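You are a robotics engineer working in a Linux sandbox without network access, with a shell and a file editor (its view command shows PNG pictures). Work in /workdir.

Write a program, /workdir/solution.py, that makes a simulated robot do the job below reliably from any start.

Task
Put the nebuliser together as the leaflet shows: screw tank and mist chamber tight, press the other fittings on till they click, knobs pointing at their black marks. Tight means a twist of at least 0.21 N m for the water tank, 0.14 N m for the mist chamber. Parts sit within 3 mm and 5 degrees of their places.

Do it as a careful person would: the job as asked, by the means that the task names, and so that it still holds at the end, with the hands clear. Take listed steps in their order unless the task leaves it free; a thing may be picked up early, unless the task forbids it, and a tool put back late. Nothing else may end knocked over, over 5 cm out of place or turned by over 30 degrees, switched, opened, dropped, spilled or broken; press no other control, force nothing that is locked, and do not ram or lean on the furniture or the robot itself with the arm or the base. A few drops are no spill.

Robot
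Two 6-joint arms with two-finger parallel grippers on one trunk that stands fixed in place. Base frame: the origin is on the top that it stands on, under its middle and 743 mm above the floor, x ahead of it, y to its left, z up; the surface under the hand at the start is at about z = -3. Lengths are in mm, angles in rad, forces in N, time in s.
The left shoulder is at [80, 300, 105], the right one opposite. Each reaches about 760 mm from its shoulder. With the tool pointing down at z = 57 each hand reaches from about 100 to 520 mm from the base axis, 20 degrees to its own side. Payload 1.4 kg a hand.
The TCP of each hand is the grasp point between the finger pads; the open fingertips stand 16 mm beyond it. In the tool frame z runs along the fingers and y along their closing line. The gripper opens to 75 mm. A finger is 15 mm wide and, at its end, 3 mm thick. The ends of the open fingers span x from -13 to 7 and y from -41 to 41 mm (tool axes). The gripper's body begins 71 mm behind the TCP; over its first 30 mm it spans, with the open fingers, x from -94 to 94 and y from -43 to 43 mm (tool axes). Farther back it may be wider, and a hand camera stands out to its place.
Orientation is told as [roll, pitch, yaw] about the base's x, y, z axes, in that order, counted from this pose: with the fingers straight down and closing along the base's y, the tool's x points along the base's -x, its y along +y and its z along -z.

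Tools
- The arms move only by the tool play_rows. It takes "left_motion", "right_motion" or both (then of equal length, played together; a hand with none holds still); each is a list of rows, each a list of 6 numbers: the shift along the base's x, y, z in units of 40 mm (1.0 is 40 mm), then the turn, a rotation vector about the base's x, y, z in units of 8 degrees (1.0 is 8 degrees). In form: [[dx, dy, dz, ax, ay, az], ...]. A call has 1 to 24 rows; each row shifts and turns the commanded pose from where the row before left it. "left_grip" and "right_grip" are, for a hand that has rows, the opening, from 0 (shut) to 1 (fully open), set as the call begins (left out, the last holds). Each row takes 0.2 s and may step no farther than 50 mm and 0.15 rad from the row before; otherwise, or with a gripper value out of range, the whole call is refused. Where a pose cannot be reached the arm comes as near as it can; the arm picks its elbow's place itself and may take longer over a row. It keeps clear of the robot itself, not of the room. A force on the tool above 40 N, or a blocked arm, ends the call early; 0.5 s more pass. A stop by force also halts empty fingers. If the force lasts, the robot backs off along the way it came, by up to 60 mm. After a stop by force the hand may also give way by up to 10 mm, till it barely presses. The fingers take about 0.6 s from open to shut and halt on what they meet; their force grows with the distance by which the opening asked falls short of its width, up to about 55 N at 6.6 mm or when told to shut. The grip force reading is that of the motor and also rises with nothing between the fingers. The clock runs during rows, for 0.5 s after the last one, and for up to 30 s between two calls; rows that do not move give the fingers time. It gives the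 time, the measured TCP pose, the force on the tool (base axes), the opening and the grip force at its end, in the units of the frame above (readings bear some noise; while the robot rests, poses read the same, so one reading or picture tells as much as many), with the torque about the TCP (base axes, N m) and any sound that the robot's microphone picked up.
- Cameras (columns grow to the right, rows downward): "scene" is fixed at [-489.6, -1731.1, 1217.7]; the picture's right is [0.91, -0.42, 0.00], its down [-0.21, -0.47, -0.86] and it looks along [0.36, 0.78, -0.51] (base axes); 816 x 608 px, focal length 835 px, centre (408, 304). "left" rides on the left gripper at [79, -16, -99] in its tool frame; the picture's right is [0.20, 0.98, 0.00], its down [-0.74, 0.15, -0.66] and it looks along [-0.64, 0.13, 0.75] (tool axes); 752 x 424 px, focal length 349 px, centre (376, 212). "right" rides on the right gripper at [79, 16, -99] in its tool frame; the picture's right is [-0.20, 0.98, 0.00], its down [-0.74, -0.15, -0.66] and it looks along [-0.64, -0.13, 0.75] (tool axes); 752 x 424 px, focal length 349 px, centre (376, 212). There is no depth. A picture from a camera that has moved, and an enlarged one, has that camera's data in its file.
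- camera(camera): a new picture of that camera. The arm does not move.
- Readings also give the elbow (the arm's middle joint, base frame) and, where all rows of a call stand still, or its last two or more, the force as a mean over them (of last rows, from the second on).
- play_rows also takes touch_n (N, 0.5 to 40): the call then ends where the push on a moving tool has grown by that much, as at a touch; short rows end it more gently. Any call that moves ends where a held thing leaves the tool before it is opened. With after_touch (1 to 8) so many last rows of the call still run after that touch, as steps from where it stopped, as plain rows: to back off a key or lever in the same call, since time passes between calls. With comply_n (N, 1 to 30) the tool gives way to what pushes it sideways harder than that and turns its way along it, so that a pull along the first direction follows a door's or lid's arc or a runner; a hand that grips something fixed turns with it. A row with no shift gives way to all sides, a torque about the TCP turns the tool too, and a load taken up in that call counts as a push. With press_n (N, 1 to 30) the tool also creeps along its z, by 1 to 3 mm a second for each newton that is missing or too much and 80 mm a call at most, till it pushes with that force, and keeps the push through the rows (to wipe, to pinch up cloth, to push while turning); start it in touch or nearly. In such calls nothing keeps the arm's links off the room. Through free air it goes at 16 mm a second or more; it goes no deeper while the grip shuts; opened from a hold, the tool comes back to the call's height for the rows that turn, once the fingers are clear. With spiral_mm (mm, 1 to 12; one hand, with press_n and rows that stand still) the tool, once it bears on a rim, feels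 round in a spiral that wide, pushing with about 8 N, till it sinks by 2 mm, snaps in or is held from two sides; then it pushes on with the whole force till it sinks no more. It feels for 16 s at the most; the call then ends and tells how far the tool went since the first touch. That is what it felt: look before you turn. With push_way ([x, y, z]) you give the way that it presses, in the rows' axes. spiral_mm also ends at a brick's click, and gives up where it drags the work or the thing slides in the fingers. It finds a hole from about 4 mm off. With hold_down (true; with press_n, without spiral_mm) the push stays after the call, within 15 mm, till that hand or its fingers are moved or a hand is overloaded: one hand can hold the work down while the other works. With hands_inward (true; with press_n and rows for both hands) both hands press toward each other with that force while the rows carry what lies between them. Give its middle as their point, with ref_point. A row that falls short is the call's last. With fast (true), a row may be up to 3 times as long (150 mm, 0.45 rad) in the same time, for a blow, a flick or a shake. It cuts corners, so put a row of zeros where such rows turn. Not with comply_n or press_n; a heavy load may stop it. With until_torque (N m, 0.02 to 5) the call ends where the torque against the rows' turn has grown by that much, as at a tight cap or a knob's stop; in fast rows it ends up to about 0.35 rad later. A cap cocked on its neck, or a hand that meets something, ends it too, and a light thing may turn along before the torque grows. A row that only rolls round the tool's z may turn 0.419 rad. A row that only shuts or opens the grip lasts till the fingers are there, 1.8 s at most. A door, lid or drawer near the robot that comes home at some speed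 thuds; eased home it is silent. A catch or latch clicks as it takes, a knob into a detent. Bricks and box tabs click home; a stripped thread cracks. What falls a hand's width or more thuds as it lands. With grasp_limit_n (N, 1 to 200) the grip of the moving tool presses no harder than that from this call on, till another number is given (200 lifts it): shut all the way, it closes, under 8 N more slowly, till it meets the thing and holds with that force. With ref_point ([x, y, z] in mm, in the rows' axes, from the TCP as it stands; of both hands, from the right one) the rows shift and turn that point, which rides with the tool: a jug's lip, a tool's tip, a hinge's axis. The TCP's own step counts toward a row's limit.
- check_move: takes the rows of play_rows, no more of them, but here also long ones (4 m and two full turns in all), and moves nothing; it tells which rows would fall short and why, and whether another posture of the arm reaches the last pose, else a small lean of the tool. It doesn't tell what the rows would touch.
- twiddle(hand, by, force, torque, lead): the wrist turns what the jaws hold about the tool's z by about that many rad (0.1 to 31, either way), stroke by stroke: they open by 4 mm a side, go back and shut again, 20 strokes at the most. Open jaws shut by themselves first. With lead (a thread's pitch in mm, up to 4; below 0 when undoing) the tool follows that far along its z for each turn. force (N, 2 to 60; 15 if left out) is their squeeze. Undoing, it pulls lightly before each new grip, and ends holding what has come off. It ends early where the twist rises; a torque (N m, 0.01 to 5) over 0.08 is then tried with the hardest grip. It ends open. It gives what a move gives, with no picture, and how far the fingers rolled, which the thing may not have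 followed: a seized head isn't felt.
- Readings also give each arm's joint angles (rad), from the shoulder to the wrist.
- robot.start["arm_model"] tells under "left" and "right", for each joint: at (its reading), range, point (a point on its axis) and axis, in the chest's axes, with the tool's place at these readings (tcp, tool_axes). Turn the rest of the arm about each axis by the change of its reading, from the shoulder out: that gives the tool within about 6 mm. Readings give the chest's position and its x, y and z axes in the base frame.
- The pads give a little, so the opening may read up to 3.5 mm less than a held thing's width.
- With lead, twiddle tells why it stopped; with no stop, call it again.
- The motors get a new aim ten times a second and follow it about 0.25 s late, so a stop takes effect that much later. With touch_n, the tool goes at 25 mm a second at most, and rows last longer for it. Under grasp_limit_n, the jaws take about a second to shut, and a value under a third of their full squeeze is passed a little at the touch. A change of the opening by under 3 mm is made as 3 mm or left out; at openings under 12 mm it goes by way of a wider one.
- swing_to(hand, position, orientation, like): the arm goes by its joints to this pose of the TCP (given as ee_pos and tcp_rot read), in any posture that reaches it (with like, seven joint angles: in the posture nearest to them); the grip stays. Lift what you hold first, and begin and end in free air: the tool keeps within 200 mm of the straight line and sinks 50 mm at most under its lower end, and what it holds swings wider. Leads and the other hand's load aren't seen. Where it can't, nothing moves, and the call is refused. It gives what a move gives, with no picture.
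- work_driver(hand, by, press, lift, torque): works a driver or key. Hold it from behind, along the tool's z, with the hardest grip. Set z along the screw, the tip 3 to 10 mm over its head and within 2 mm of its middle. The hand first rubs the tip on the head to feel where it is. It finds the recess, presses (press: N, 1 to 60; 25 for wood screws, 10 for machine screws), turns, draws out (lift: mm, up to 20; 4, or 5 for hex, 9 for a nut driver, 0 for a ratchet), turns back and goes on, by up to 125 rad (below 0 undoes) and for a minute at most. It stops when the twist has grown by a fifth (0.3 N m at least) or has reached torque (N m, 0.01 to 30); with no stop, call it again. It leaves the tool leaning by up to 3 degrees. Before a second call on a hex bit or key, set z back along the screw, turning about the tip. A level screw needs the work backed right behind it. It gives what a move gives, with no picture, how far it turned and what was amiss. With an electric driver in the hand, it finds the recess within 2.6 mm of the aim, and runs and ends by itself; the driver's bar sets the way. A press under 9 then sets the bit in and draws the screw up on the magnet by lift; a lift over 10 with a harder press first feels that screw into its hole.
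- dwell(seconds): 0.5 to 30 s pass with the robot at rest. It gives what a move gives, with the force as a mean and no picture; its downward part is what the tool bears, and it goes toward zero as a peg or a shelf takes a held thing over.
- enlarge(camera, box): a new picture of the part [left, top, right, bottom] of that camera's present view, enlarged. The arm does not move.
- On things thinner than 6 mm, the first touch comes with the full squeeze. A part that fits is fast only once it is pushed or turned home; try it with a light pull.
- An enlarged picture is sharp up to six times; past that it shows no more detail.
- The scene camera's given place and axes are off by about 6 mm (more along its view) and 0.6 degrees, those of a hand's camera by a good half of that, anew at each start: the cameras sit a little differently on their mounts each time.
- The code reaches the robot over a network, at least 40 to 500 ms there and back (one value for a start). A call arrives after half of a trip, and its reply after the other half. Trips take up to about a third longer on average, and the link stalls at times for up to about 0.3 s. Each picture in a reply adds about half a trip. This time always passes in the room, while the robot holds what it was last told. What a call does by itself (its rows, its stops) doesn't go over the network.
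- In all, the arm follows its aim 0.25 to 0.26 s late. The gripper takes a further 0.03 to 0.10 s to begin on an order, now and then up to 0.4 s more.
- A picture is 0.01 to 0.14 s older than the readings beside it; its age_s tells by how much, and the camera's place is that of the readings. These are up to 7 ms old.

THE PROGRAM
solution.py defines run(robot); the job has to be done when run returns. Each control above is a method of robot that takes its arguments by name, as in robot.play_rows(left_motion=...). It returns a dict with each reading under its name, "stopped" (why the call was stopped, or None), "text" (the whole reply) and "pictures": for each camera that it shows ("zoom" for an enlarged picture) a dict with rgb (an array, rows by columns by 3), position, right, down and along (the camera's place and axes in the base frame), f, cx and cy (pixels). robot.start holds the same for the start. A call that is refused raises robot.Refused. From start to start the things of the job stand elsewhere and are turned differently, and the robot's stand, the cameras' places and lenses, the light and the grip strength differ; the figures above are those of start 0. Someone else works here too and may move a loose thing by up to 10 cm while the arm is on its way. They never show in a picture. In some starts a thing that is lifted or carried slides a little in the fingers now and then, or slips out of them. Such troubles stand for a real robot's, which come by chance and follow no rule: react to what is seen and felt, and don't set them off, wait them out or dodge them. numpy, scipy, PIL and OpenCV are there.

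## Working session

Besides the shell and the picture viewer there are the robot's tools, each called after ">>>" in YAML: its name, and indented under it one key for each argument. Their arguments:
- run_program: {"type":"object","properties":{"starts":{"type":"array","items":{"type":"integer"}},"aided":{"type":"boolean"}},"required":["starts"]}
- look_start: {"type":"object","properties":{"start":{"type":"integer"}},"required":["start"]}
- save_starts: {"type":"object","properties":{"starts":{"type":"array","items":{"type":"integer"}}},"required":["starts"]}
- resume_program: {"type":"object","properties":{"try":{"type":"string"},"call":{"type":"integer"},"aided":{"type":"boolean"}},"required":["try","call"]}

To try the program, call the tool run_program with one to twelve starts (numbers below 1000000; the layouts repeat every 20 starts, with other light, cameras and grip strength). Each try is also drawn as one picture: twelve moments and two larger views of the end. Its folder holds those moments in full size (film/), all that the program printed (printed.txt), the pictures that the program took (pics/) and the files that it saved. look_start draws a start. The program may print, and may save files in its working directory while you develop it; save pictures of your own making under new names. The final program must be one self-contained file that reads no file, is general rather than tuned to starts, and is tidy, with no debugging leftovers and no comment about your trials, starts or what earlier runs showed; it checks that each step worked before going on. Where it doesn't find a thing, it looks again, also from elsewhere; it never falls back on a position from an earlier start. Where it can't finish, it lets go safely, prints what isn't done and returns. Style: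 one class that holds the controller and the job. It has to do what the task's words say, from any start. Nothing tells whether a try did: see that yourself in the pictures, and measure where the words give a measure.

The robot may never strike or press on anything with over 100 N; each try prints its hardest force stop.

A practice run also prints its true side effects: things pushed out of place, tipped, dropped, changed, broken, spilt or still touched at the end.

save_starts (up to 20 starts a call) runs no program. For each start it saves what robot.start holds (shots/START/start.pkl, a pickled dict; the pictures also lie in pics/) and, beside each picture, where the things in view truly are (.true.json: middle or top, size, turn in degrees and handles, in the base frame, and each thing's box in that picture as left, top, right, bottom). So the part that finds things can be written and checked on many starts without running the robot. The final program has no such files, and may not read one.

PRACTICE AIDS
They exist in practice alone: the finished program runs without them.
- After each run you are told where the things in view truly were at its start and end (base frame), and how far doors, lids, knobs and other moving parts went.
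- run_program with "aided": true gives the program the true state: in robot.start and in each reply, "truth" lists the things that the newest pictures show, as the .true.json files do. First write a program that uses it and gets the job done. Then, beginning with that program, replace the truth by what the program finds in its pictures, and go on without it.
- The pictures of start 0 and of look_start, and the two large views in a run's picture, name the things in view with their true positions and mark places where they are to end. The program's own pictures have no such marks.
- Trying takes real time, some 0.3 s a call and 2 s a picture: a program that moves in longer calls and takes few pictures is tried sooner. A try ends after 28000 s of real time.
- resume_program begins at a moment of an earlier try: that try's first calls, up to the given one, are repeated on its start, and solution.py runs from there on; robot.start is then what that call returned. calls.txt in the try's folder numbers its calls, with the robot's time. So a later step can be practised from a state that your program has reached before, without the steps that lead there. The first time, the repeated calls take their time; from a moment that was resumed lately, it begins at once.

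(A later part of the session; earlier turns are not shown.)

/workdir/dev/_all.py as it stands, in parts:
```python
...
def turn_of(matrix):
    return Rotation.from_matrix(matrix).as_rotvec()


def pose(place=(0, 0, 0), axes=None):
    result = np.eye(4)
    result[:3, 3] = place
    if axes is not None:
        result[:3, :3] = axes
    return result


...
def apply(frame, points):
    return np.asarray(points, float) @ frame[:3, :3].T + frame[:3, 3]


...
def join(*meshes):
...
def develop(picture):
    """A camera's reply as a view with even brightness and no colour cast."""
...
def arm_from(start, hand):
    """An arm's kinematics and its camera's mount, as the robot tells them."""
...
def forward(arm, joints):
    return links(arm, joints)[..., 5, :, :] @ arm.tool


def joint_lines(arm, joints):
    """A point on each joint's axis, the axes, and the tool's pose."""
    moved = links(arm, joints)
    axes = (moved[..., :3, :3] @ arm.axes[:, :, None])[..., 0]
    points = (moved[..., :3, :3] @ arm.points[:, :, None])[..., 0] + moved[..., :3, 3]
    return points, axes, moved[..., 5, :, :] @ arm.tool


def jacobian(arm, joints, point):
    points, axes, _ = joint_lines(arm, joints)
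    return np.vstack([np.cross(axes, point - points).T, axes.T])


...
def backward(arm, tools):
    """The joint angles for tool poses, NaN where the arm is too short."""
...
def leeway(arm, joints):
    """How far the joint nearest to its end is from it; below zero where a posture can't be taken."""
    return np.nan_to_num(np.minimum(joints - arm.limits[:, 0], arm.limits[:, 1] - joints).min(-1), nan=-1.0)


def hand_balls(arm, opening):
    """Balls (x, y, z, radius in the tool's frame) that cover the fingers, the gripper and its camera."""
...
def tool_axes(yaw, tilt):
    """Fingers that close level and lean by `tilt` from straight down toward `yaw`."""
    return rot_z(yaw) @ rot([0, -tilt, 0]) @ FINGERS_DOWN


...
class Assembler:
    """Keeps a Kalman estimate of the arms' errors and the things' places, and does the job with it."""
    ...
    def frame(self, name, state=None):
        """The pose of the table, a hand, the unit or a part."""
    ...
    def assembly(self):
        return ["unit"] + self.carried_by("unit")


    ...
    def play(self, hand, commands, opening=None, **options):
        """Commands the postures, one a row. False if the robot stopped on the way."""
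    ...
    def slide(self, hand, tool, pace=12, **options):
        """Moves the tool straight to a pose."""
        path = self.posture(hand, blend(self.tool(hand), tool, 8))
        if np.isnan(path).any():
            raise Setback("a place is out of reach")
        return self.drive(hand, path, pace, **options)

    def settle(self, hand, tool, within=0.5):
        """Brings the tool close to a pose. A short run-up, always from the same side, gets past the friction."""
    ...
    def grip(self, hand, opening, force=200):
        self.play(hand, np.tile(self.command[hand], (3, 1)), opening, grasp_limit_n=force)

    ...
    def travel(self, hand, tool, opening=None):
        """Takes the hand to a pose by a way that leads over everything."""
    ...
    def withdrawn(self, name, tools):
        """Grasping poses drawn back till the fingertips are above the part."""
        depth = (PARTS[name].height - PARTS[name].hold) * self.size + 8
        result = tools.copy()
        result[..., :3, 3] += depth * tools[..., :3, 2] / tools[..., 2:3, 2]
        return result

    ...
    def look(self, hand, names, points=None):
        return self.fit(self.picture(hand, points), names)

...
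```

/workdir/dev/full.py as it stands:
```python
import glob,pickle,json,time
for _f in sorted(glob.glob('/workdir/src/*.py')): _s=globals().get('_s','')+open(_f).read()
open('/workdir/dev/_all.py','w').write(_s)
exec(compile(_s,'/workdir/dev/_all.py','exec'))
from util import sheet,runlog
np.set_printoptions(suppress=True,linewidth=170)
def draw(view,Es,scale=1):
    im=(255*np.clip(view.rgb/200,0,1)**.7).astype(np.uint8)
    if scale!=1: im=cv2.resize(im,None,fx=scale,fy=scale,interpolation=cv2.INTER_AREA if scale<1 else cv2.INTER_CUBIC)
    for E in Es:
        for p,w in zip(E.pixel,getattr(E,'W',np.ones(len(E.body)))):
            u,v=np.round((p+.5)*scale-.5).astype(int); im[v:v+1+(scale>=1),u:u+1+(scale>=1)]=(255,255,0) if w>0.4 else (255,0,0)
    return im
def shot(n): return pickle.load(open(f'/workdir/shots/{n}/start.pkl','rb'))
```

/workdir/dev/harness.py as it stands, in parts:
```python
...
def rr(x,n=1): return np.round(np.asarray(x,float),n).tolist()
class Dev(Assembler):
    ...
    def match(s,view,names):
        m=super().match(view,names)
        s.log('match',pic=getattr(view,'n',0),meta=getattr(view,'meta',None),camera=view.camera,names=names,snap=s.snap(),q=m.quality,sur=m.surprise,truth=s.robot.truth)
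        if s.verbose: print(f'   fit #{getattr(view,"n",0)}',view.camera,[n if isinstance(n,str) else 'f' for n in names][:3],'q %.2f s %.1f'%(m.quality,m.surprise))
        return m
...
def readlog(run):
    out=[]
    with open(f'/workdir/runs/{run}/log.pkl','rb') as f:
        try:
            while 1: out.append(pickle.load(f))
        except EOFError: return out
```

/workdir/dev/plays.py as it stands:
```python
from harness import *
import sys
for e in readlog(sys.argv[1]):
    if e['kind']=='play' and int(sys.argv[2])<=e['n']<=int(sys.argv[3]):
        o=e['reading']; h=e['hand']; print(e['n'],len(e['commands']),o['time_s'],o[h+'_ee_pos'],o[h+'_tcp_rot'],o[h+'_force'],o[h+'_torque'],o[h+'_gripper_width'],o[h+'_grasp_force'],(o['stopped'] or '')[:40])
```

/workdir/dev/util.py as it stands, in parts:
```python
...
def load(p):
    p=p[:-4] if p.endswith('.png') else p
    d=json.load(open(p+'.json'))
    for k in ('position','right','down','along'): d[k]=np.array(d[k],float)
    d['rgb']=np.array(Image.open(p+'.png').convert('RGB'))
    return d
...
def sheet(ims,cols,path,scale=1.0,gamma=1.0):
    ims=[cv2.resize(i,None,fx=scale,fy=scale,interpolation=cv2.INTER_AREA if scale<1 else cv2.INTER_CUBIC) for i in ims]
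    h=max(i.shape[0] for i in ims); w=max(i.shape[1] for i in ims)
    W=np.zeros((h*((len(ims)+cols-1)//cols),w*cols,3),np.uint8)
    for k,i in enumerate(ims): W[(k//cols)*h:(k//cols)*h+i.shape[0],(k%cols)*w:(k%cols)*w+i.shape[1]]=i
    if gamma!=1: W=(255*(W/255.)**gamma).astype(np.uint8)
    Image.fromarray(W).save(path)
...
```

```bash
cd /workdir && grep -v '^ *$' runs/017_start2/printed.txt | grep -v '^err\|^  File\|^    ' | sed "s/; the commanded pose.*//; s/\.0\([],]\)/\1/g" | cut -c1-150; grep -B1 '^== over' runs/017_start2/printed.txt | grep err
```

```text
F [2.4, -4.1, 5.3] T [0.09, 0.05, -0.02] w 49.3 35.1
off seat [-0.6, -0.6, 0.1] yaw 150.0 tilt 1
  press 6 [ 1.3 -2.2 -1.1] [1.8, -4.9, 6.8] -0.339
  press 12 [ 1.1 -3.2 -1.6] [1.1, -1.3, 10.4] -0.354
  press 18 [ 1.2 -3.8 -1.7] [1.3, -2, 14.5] -0.367
  press 26 [ 1.7 -4.1 -2.2] [-0.2, 2.1, 16.9] -0.379
  press 34 [ 2.  -4.6 -2.5] [-1.4, 2.7, 21.3] -0.391
END off seat [-0.6, -0.6, 0.1] yaw 150.0 tilt 0 unit [258, 79] 48.0 [-0.3, 0.1, -0.2]
== done dose cup @93 t=175.8
mist baffle left cost 0.2 tilt 20.0 w 12.9 0.1
F [0.1, 0, -3.3] T [-0.01, -0.06, 0.05] w 11.8 33.4
== over mist baffle @113 t=210.1
F [2.9, -4.7, 5.5] T [0.18, 0.11, 0.03] w 11.8 33.0
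off seat [-1.3, 0.1, -0.6] yaw 145.0 tilt 0
  press 6 [-0.7 -0.1 -0.1] [0.3, -2.8, 6.4] -0.337
  press 12 [-1.  -0.4 -0.2] [2, -3.1, 10.5] -0.342
  press 18 [-0.8 -0.6 -0.4] [1.7, -0.8, 14] -0.354
  press 26 [ 0.6 -3.1 -1. ] [-0.4, -0.1, 16.7] -0.374
  press 34 [ 1.4 -3.8 -1.3] [-1.1, 2.3, 21.2] -0.389
END off seat [-0.6, -0.6, 0.4] yaw 144.0 tilt 0 unit [258, 79] 48.0 [-0.3, 0.1, -0]
== done mist baffle @125 t=225.0
mist chamber left cost 0.21 tilt 20.0 w 64.0 0.1
F [0.4, -0.3, -4] T [0.04, -0.11, 0.04] w 62.1 37.1
== over mist chamber @146 t=262.6
F [1.9, -2.3, 4.7] T [0.21, 0.03, -0.03] w 62.1 31.8
off seat [-0, -0.1, 5.5] yaw 129.0 tilt 0
  turn 101 -1.0 0.03 [-2.5, 0.8, 3]
   #155 stopped in row 3 (left hand): the torque grew by the amount asked
  turn 105 1.5 -0.11 [-0.4, 2.1, -0.3]
  turn 110 1.5 0.09 [1.3, -8.7, 8.5]
  turn 298 -0.5 0.09 [-1, -0.8, 1.6]
   #164 stopped in row 3 (left hand): the torque grew by the amount asked
  turn 303 -0.5 -0.05 [0.5, 2.2, 0.1]
  turn 308 -0.8 0.1 [0.6, -4.5, 6.3]
  turn 497 -3.0 0.15 [-0.3, -0.9, 1.5]
   #173 stopped in row 23 (left hand): the torque grew by the amount asked
  turn 612 -4.2 -0.16 [0.5, -1.1, 1.7]
  turn 615 -4.5 0.34 [-2.9, 0.6, 2.8]
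  turn 617 -4.7 0.36 [-1.4, 2, 3.9]
  turn 620 -4.7 0.32 [-2.2, 1.5, 3.6]
  turn 623 -4.7 0.57 [-2.4, 1.7, 4]
END off seat [0.7, 0.5, -0.1] yaw -131.0 tilt 0 unit [258, 78] 49.0 [-0.1, -0.2, 0.4]
== done mist chamber @181 t=355.9
air filter right cost 0.27 tilt 20.0 w 30.1 0.3
   #185 None ["right hand out of reach, approached as far as the arm can: row 6 (row 6: the arm would meet the robot's body; short by 5.0 mm and 0.035
   #187 None ["right hand out of reach, approached as far as the arm can: row 2 (row 2: the arm would meet the robot's body; short by 6.0 mm and 0.0 r
F [0.2, 0.6, -2.7] T [0.06, -0.08, -0.05] w 0.0 37.2
== over air filter @206 t=406.6
F [2.1, 6.2, 2.4] T [-0.08, -0.01, 0] w 0.0 37.6
off seat [-217.6, -156.9, -46.7] yaw -152.0 tilt 0
  press 6 [-0.8 -0.7 -8.1] [2.6, 5.6, 1.4] -0.307
  press 12 [ -0.9  -0.4 -14.2] [1.7, 5.6, 1.3] -0.307
  press 18 [ -0.5  -0.3 -20.6] [1.7, 6.1, 1.8] -0.309
  press 26 [ -1.3  -1.7 -28.7] [1.9, 7, 0.8] -0.305
  press 34 [ -0.8  -1.1 -35.7] [1.9, 5.4, 1.7] -0.309
END off seat [-217.6, -156.9, -46.7] yaw -152.0 tilt 0 unit [258, 78] 49.0 [0, -0, -0.1]
== done air filter @218 t=420.2
battery pack right cost 1.21 tilt 25.0 w 28.0 0.0
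F [0.3, 1, -4] T [-0.07, -0.1, -0.03] w 27.5 35.9
== over battery pack @240 t=462.1
F [2.1, 5.4, 4.9] T [-0.09, 0.16, 0] w 27.5 35.9
off seat [-0.7, -0.3, 8.2] yaw -1.0 tilt 4
  press 6 [ 1.2 -0.4  6.5] [0.2, 5.4, 6.3] -0.508
  press 12 [1.3 0.  6.2] [2.3, 6.5, 7.6] -0.518
  press 18 [1.3 0.3 6.2] [1.6, 4.9, 9.3] -0.524
  press 26 [1.6 0.8 5.4] [1.3, 4.9, 11.6] -0.534
  press 34 [1.6 0.6 4.7] [0.4, 2.2, 12.4] -0.544
END off seat [-0.7, -0.3, 5.4] yaw 0.0 tilt 3 unit [258, 78] 49.0 [0.1, 0.1, 2.8]
== done battery pack @252 t=476.1
filter cover right cost 0.22 tilt 20.0 w 47.4 0.3
F [-0.4, 0.6, -3.2] T [0.08, -0.04, -0.05] w 46.1 36.8
== over filter cover @271 t=506.9
F [1.9, 7.1, 4.1] T [-0.22, 0.08, 0] w 46.1 36.7
off seat [1.3, 0.1, 1.7] yaw -133.0 tilt 0
  press 6 [1.1 0.1 1.4] [2.5, 6.7, 7.6] -0.356
  press 12 [1.  0.4 1.1] [1.3, 5.6, 8.9] -0.363
  press 18 [1.  0.3 0.7] [1, 2.4, 8.1] -0.379
   #277 None ['heard: snap']
  press 26 [ 0.9  0.5 -0.4] [0.2, 3.8, 10.2] -0.386
  press 34 [ 1.   0.6 -0.9] [-0.9, 2.1, 14.7] -0.393
END off seat [0.6, -0.5, -0.2] yaw -133.0 tilt 0 unit [258, 78] 49.0 [-0, 0.1, 0.3]
== done filter cover @283 t=521.4
timer knob right cost 0.58 tilt 15.0 w 30.2 0.4
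   #284 None ["right hand out of reach, approached as far as the arm can: row 19 (row 19: the arm would meet the robot's body; short by 9.0 mm and 0.0
F [0.4, -1.2, -3.1] T [0.07, -0.08, -0.02] w 29.1 33.1
== over timer knob @304 t=558.8
F [2.5, 5.3, 3.3] T [-0.14, 0.06, -0.01] w 29.1 32.9
off seat [0.2, 0.1, 0.2] yaw 1.0 tilt 1
  press 6 [-0.1  1.3 -0.4] [4.4, 8, 7.6] -0.27
  press 12 [-0.3  1.2 -1. ] [3.6, 6.6, 10] -0.276
  press 18 [-0.2  1.3 -1.2] [3.5, 3.8, 10.2] -0.285
  press 26 [-0.3  1.6 -1.4] [2.3, 1.4, 10.6] -0.289
   #311 None ['heard: snap']
  press 34 [-0.5  1.4 -2.6] [2.8, 4.6, 15.2] -0.289
END off seat [0.2, 0.1, -0.7] yaw 1.0 tilt 0 unit [258, 78] 49.0 [0.1, 0, -0.5]
== done timer knob @316 t=572.5
mist knob right cost 1.34 tilt 25.0 w 30.1 0.2
F [-0.1, 0, -1.9] T [0.06, -0.05, 0.03] w 28.8 32.4
== over mist knob @337 t=617.0
F [5.5, 6.8, 3.6] T [-0.13, 0.05, -0.05] w 28.8 32.2
off seat [0.1, -1, 0.2] yaw 6.0 tilt 1
  press 6 [-0.1  1.4 -0.2] [4.9, 6.3, 4.9] -0.463
  press 12 [ 0.2  1.5 -0.3] [5.4, 6.8, 5.9] -0.466
  press 18 [ 0.2  1.5 -0.6] [4.4, 5.8, 7] -0.47
  press 26 [ 0.1  1.5 -1. ] [4.4, 4.6, 11.4] -0.475
  press 34 [-0.   1.8 -1.7] [4.6, 4.7, 11.1] -0.478
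END off seat [0.8, -0.4, 0.2] yaw 7.0 tilt 0 unit [258, 78] 49.0 [0.2, 0, 0.8]
== done mist knob @349 t=630.6
pleated tube left cost 0.23 tilt 20.0 w 31.7 0.1
F [0.8, -0.1, -3.6] T [0.01, -0.05, 0.05] w 29.8 32.4
== over pleated tube @373 t=674.1
F [-0.2, -1.1, 6.2] T [0.11, 0.11, 0.04] w 29.8 32.4
off seat [0.1, 1.2, 6.3] yaw 157.0 tilt 2
  press 6 [ 0.9 -0.4  5.6] [0, -2.4, 9.1] -0.361
  press 12 [ 0.5 -0.9  5. ] [0.3, -1.1, 11.4] -0.375
  press 18 [ 1.2 -1.2  4.1] [-0.2, 1, 14.4] -0.389
  press 26 [ 2.  -2.6  0.8] [-1.6, 2.1, 15.6] -0.406
  press 34 [ 2.4 -3.2  0.4] [-1.9, 3.5, 18] -0.424
END off seat [-0.1, -1.5, 2.6] yaw 156.0 tilt 6 unit [258, 78] 49.0 [0.1, -0.2, 3.2]
== done pleated tube @385 t=688.2
Traceback (most recent call last):
ValueError: not enough values to unpack (expected 5, got 4)
err [-1.0, 0.8, 0.5, 0.0, 0] off seat [-0.6, -0.6, 38.6] yaw 144.0 tilt 0
err [-0.6, -0.3, -0.0, 0.1, 0] off seat [0.0, 0.1, 45.6] yaw 129.0 tilt 0
err [27.3, 286.4, 69.0, 0.5, 0] off seat [-217.6, -156.9, -46.7] yaw -152.0 tilt 0
err [-0.2, 0.9, 0.9, 0.3, 3, 0.8] off seat [-0.7, -1.6, 25.0] yaw -1.0 tilt 3
err [-0.6, -0.0, 0.9, 0.3, 0] off seat [0.6, -0.5, 32.4] yaw -133.0 tilt 0
err [0.2, 0.6, -0.8, 0.2, 0, -1.2] off seat [-0.5, 0.9, 17.0] yaw 1.0 tilt 0
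err [-0.2, 1.4, -0.3, 0.2, 0, -6.1] off seat [-1.2, -0.9, 18.8] yaw 6.0 tilt 0
err [0.2, -0.9, -0.1, 0.1, 0] off seat [0.8, 1.8, 19.3] yaw 157.0 tilt 0
```

```bash
cd /workdir/dev
cat > see.py <<'E'
from harness import *
from util import load
import sys
def findrun(r): return os.path.basename(sorted(glob.glob(f'/workdir/runs/{r}' if '_' in r else f'/workdir/runs/{int(r):03d}_*'))[0])
_J={}
def viewof(run,e):
    if run not in _J: _J[run]=[(f,json.load(open(f))) for f in sorted(glob.glob(f'/workdir/runs/{run}/pics/*.json'),key=lambda f:int(os.path.basename(f).split('_')[0]))]
    m=e['meta']; c=[f for f,j in _J[run] if all(np.allclose(j[k],m[k],atol=1e-3,rtol=0) for k in('position','along','f','cx','cy'))]
    c2=[f for f in c if dict(_J[run])[f].get('age_s')==m.get('age_s')]
    v=develop(load((c2 or c)[0][:-5])); v.camera=e['camera']; return v
def restore(e):
    A=Assembler.__new__(Assembler); A.__dict__.update(copy.deepcopy(e['snap'])); return A
if __name__=='__main__':
    run=findrun(sys.argv[1]); L=readlog(run); ims=[]
    if sys.argv[2]=='list':
        lo,hi=(int(a) for a in sys.argv[3:5]) if len(sys.argv)>3 else (0,1e9)
        print('; '.join(f"{e['pic']} {str(e['names'][0])[-7:]}{'+' if len(e['names'])>1 else ''} {e['q']:.2f}/{e['sur']:.1f}" for e in L if e['kind']=='match' and lo<=e['pic']<=hi)); sys.exit()
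    for n in map(int,sys.argv[2:]):
        es=[e for e in L if e['kind']=='match' and e['pic']==n]; Es=[]
        v=viewof(run,[e for e in L if e['kind']=='pic' and e['n']==n][0])
        for e in es[-3:]:
            A=restore(e); m=A.match(v,e['names']); Es.append(m.edges); print(n,e['names'][0],rr([m.quality,m.surprise],2),[rr(m.edges.W[m.edges.body==b].mean(),2) for b in np.unique(m.edges.body)] if hasattr(m.edges,'W') else '')
        ims.append(draw(v,Es,float(os.environ.get('K',0.8))))
    sheet(ims,int(os.environ.get('C',3 if len(ims)>4 else 2)) if len(ims)>1 else 1,'../pics/a.png'); print('drawn')
E
python see.py 17 list; grep 'out of reach' ../runs/017_start2/printed.txt | cut -c1-600; python plays.py 017_start2 183 197
```

```text
93 unit+ 0.76/1.8; 95  baffle 0.80/1.6; 97  baffle 0.80/0.7; 101  baffle 0.79/0.6; 103  baffle+ 0.78/1.3; 108  baffle+ 0.76/0.8; 113  baffle+ 0.75/2.0; 125 unit+ 0.74/1.4; 127 chamber 0.78/0.8; 129 chamber 0.77/0.8; 137 chamber 0.77/0.7; 139 chamber+ 0.71/1.1; 141 chamber+ 0.72/1.4; 146 chamber+ 0.72/1.5; 181 unit+ 0.73/1.1; 184  filter 0.85/1.0; 186  filter 0.77/0.9; 194  filter 0.02/1.1; 196  filter+ 0.68/1.8; 201  filter+ 0.67/1.2; 206  filter+ 0.62/2.6; 218 unit+ 0.68/0.6; 220 ry pack 0.69/2.6; 222 ry pack 0.60/4.6; 229 ry pack 0.60/2.4; 232 ry pack+ 0.66/1.1; 235 ry pack+ 0.71/1.8; 240 ry pack+ 0.65/1.3; 252 unit+ 0.67/2.3; 254 r cover 0.79/1.5; 256 r cover 0.75/0.6; 262 r cover 0.67/0.6; 264 r cover+ 0.67/1.1; 269 r cover+ 0.66/1.4; 271 r cover+ 0.65/2.8; 283 unit+ 0.73/2.0; 285 er knob 0.19/0.4; 287 er knob 0.67/1.6; 291 er knob 0.62/0.8; 294 er knob+ 0.69/2.8; 299 er knob+ 0.70/2.0; 304 er knob+ 0.65/3.5; 316 unit+ 0.69/2.1; 318 st knob 0.74/0.7; 320 st knob 0.63/2.0; 324 st knob 0.63/0.6; 327 st knob+ 0.71/2.3; 332 st knob+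 0.72/1.6; 337 st knob+ 0.65/1.3; 349 unit+ 0.72/1.4; 353 ed tube 0.62/1.0; 355 ed tube 0.53/0.8; 361 ed tube 0.69/0.6; 363 ed tube+ 0.73/1.3; 368 ed tube+ 0.72/1.8; 373 ed tube+ 0.72/1.9; 385 unit+ 0.74/2.7
   #185 None ["right hand out of reach, approached as far as the arm can: row 6 (row 6: the arm would meet the robot's body; short by 5.0 mm and 0.035 rad)"]
   #187 None ["right hand out of reach, approached as far as the arm can: row 2 (row 2: the arm would meet the robot's body; short by 6.0 mm and 0.0 rad)"]
   #284 None ["right hand out of reach, approached as far as the arm can: row 19 (row 19: the arm would meet the robot's body; short by 9.0 mm and 0.0 rad)"]
183 15 365.3 [193.9, -188.3, 113.3] [0.019, 0.002, 0.754] [0.4, -1.6, 1.8] [-0.03, 0.04, 0.06] 74.9 0.0 
185 7 367.4 [211.2, -185.5, 60.2] [-0.019, -0.311, 0.881] [0.6, 2.1, 1.7] [-0.08, 0.05, -0.07] 49.9 0.2 
187 6 368.7 [211.6, -185.4, 58.6] [-0.021, -0.314, 0.881] [1.9, 3.1, 2.9] [-0.23, 0.2, -0.08] 49.9 0.0 
188 13 372.0 [211.9, -185.2, 58.3] [-0.021, -0.314, 0.881] [1.2, 1.8, 2.7] [-0.1, 0.05, -0.08] 49.9 0.0 
189 13 375.2 [211.9, -185.2, 58.3] [-0.021, -0.314, 0.881] [1.4, 1.6, 2.7] [-0.14, 0.1, -0.07] 49.9 0.0 
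190 13 378.5 [211.9, -185.2, 58.3] [-0.021, -0.314, 0.881] [0.9, 2.6, 2.7] [-0.21, 0.09, -0.07] 49.9 0.1 
191 13 381.7 [211.9, -185.2, 58.3] [-0.021, -0.314, 0.881] [1.3, 2.4, 2.3] [-0.13, 0.09, -0.08] 49.9 0.1 
192 3 384.2 [212.3, -185.5, 58.1] [-0.019, -0.316, 0.883] [-0.5, 0.8, 1.3] [-0.08, 0.02, 0.02] 0.0 38.3 
193 7 386.2 [213.0, -185.6, 97.1] [-0.023, -0.325, 0.883] [0.2, 0.6, -2.7] [0.06, -0.08, -0.05] 0.0 37.2 
195 20 391.2 [241.4, 100.5, 137.0] [-0.018, -0.304, 1.045] [3.3, 6.4, 2.8] [-0.06, 0.08, 0.06] 0.0 37.5 
197 6 393.3 [239.5, 101.6, 129.4] [-0.021, -0.302, 1.042] [3.4, 6.8, 2.3] [-0.03, 0.09, 0.06] 0.0 38.1 
```

```bash
cd /workdir/dev && python see.py 17 222 229 240 285 324 373
```

```text
222 battery pack [0.6, 4.6] [0.5]
229 battery pack [0.6, 2.38] [0.51]
240 battery pack [0.65, 1.26] [0.51, 0.65]
285 timer knob [0.19, 0.43] [0.15]
324 mist knob [0.63, 0.59] [0.64]
373 pleated tube [0.72, 1.86] [0.66, 0.76, 0.68, 0.79, 0.73]
drawn
```

View /workdir/pics/a.png

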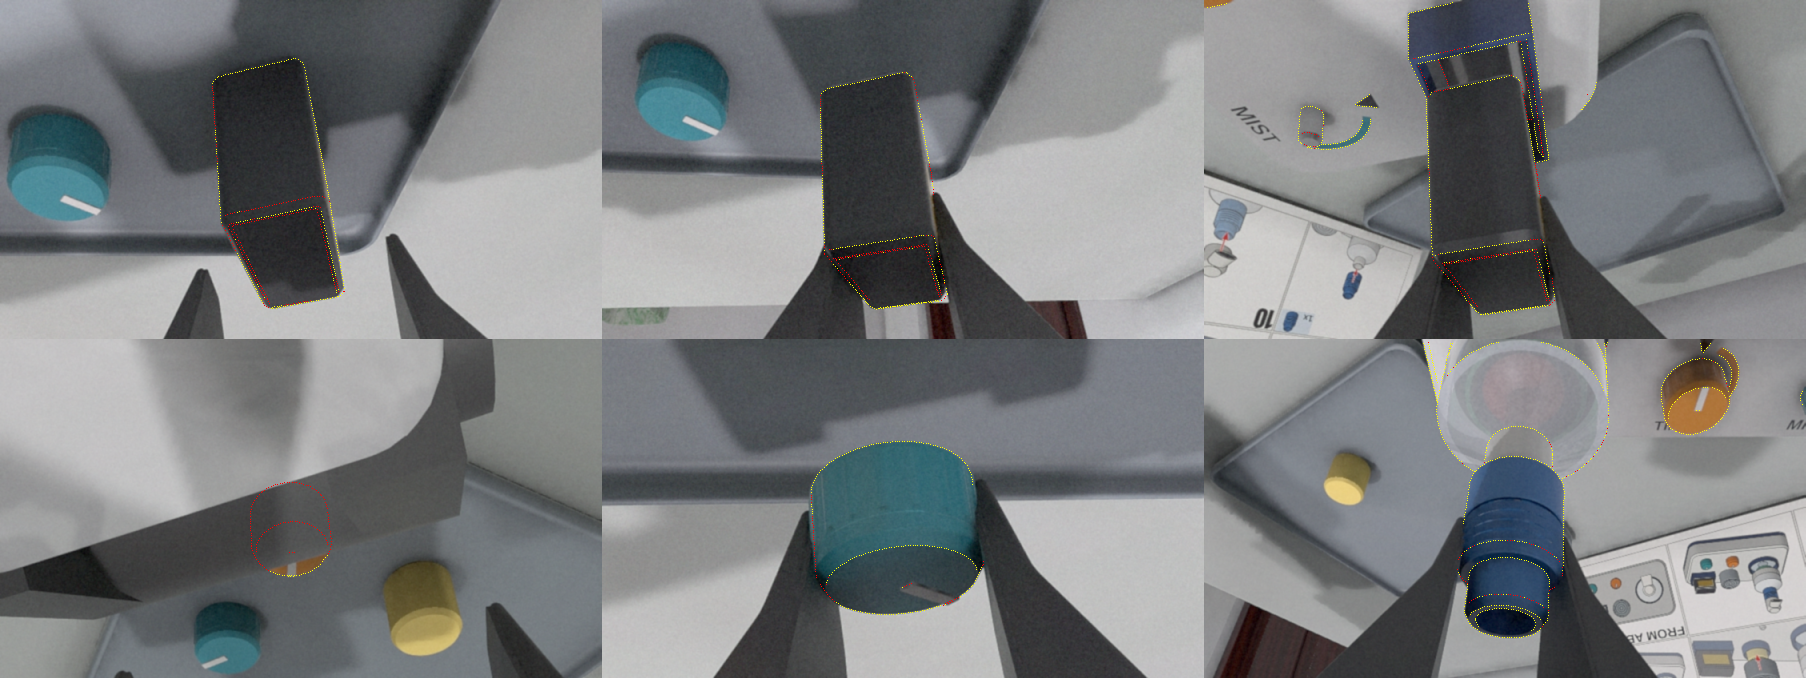

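```bash
cd /workdir && cat > solution.py <<'E'
import sys; sys.path.insert(0,'/workdir/dev')
from exp import *
def run(robot):
    A=Dev(robot,'/workdir/runs/017_start2/mark_181.pkl'); A.verbose=False; h='left'; arm=A.arms[h]; rng=np.random.default_rng(0)
    name='mist chamber'; p=apply(A.frame(name),[0,0,25]); b=np.arctan2(*(p-arm.points[0])[1::-1]); T=pose(p,tool_axes(b,.35))
    A.travel(h,A.withdrawn(name,T),75); A.look(h,A.assembly()); T[:3,3]=apply(A.frame(name),[0,0,25]); A.slide(h,T); A.settle(h,T,1); A.grip(h,0)
    C=forward(arm,A.command[h]); D=[]
    for i in range(50):
        d=rng.uniform(-1,1,6)*[4,4,8,.03,.03,.03]; d[2]-=5
        Q=pose(C[:3,3]+d[:3],rot(d[3:])@C[:3,:3]); A.play(h,np.array([backward(arm,Q)]*4)); o=A.reading
        D.append((A.command[h],A.motors[h],np.r_[o[h+'_mean force'],np.array(o[h+'_torque'])*1000]))
    A.play(h,np.array([backward(arm,C)]*2)); A.grip(h,75)
    h='right'; arm=A.arms[h]; C=forward(arm,A.command[h]); S=[]
    while len(S)<150:
        r=rng.uniform(120,300); b=rng.uniform(0,2.0); T=pose(arm.points[0]*[1,1,0]+[r*np.cos(b),r*np.sin(b),rng.uniform(20,200)],tool_axes(b+rng.uniform(-1.7,1.7),rng.uniform(0,.8)))
        q=backward(arm,T)
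        if leeway(arm,q)<.05: continue
        o=robot.check_move(right_motion=[list(np.r_[(T[:3,3]-C[:3,3])/40,np.degrees(turn_of(T[:3,:3]@C[:3,:3].T))/8])]); S.append((q,o['text']))
    pickle.dump((D,S),open('id.pkl','wb'))
E
```

```text
(no output)
```

>>> resume_program:
  try: "017_start2"
  call: 181

```text
start 2: the program ran to its end; ended at 467 s after 210 calls; force stops 0; side effects: none; picture: runs/018_start2/film.png
truly, at the start (base frame, mm): nebuliser unit middle [258.0, 79.0, 33.0], turned 49.0 degrees; dose cup middle [318.0, 302.0, 21.0], turned -103.0 degrees; mist baffle middle [395.0, 350.0, 29.0], turned -103.0 degrees; air filter middle [216.0, -178.0, 15.0], turned -103.0 degrees; water tank middle [471.0, 394.0, 23.0], turned -103.0 degrees; mist chamber middle [347.0, 427.0, 35.0], turned -103.0 degrees; pleated tube middle [444.0, 273.0, 25.0], turned -103.0 degrees; mouthpiece middle [345.0, -142.0, 18.0], turned -103.0 degrees; filter cover middle [241.0, -113.0, 17.0], turned -103.0 degrees; battery pack middle [327.0, -259.0, 27.0], turned -83.0 degrees; timer knob middle [189.0, -243.0, 10.0], turned -78.0 degrees; mist knob middle [257.0, -256.0, 10.0], turned -138.0 degrees; chamber tray middle [394.0, 345.0, 5.0], turned -103.0 degrees; controls tray middle [274.0, -191.0, 3.0], turned -103.0 degrees; nebuliser leaflet middle [576.0, 44.0, 129.0], turned -102.0 degrees
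truly, at the end (base frame, mm): nebuliser unit middle [258.0, 78.0, 33.0], turned 49.0 degrees; dose cup middle [213.0, 27.0, 88.0], turned -161.0 degrees; mist baffle middle [212.0, 27.0, 100.0], turned -168.0 degrees; air filter middle [216.0, -178.0, 15.0], turned -103.0 degrees; water tank middle [213.0, 27.0, 73.0], turned -166.0 degrees; mist chamber middle [213.0, 27.0, 119.0], turned -82.0 degrees; pleated tube middle [444.0, 273.0, 25.0], turned -103.0 degrees; mouthpiece middle [345.0, -142.0, 18.0], turned -103.0 degrees; filter cover middle [241.0, -113.0, 17.0], turned -103.0 degrees; battery pack middle [327.0, -259.0, 27.0], turned -83.0 degrees; timer knob middle [189.0, -243.0, 10.0], turned -78.0 degrees; mist knob middle [257.0, -256.0, 10.0], turned -138.0 degrees; controls tray middle [274.0, -191.0, 3.0], turned -103.0 degrees; nebuliser leaflet middle [576.0, 44.0, 129.0], turned -102.0 degrees; chamber tray middle [394.0, 345.0, 5.0], turned -103.0 degrees
```

```bash
cd /workdir/dev && cat > t_id.py <<'E'
from harness import *
D,S=pickle.load(open('../runs/018_start2/id.pkl','rb')); arm=arm_from(shot(2),'left')
X=np.array([c-m for c,m,w in D]); Js=[jacobian(arm,m,forward(arm,m)[:3,3]) for c,m,w in D]; Y=np.array([-J.T@w/1000 for J,(c,m,w) in zip(Js,D)])
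B=np.linalg.lstsq(np.c_[X,np.ones(len(X))],Y,rcond=None)[0]; print(B.T.round(1)); print((Y-np.c_[X,np.ones(len(X))]@B).std(0).round(2),Y.std(0).round(2),X.std(0).round(3))
E=np.array([J@x for J,x in zip(Js,X)]); W=-np.array([w for c,m,w in D])/[1,1,1,1000,1000,1000]
B=np.linalg.lstsq(np.c_[E,np.ones(len(X))],W,rcond=None)[0]; print(B.T.round(2)); print((W-np.c_[E,np.ones(len(X))]@B).std(0).round(2),W.std(0).round(2))
arm=arm_from(shot(2),'right'); import collections,re
print(collections.Counter(re.sub(r'[-\d.]+','',t)[:200] for q,t in S).most_common(5))
R=[]
for q,t in S:
    P,_,T=joint_lines(arm,q); b=hand_balls(arm,75); p=apply(T,b[:,:3])
    def seg(a,c): u=c-a; s=np.clip((p-a)@u/(u@u),0,1); return (norm(p-a-s[:,None]*u,axis=1)-b[:,3]).min()
    R.append((seg(P[0]*[1,1,0],P[0]*[1,1,0]+[0,0,105]),seg(P[1],P[2]),seg(np.zeros(3),UP*900),'body' in t))
R=np.array(R); m=R[:,:3].min(1); o=np.argsort(m); print([(int(m[i]),'bap'[R[i,:3].argmin()]+'-X'[int(R[i,3])]) for i in o if 20<m[i]<70 or (R[i,3] and m[i]>20)])
E
python t_id.py | tr -d "'()"
```

```text
[[ 80.3   0.5   6.2   2.6  -4.9   1.7  -0. ]
 [ -7.5  26.8  45.6 -12.9  10.1  -1.8   0. ]
 [ 13.9 -29.1 101.8  -2.8   2.4   6.3   0.2]
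 [  8.5 -43.5  44.4   3.7  -0.2   4.9   0.1]
 [ -8.4   1.6  -4.9  -3.8   8.7  -1.9   0. ]
 [  1.6   0.7   2.1   1.   -0.6   9.9  -0. ]]
[0.16 0.25 0.47 0.28 0.09 0.04] [0.77 1.02 1.85 0.95 0.14 0.18] [0.01  0.012 0.016 0.019 0.018 0.017]
[[   1.34   -0.2     0.33   94.24  221.84  -54.4    -0.17]
 [  -0.51    1.28   -0.45 -301.87 -112.76    9.2     0.64]
 [   0.34   -0.39    0.91  146.96  112.08  -14.43   -0.13]
 [   0.01   -0.08    0.03   19.94   -5.98    1.18   -0.02]
 [   0.13    0.05    0.02   -8.43   24.2    -4.66   -0.01]
 [  -0.03   -0.02   -0.      2.84   -4.8     9.84   -0.03]]
[0.86 1.11 0.84 0.15 0.15 0.05] [3.79 3.73 4.03 0.33 0.47 0.21]
[every row is in reach, 95, "right hand would fall short: row  row : the arm would meet the robots body; short by  mm and  rad; no clear posture reaches the last pose from here; it does with the tool turned by [, , ] rad about ", 15, right hand would fall short: row  row : the arm would meet the other arm; short by  mm and  rad; no clear posture reaches the last pose from here; it does with the tool turned by [, , ] rad about the, 14, right hand would fall short: row  row : joint  at its end  is at the shoulder; short by  mm and  rad; another posture of the arm reaches the last pose, 10, "right hand would fall short: row  row : the arm would meet the robots body; short by  mm and  rad; another posture of the arm reaches the last pose", 8]
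[20, aX, 22, p-, 24, aX, 24, p-, 25, p-, 31, aX, 33, p-, 33, p-, 34, aX, 34, p-, 35, aX, 35, aX, 37, p-, 38, aX, 38, p-, 40, a-, 41, p-, 41, pX, 43, aX, 43, p-, 43, p-, 44, aX, 45, aX, 45, p-, 50, p-, 51, aX, 52, aX, 53, aX, 54, p-, 54, a-, 54, p-, 55, a-, 55, p-, 55, a-, 56, p-, 56, p-, 56, a-, 58, a-, 59, a-, 59, aX, 60, pX, 61, a-, 65, a-, 65, aX, 66, p-, 68, p-, 68, a-, 69, a-, 69, a-, 72, aX]
```

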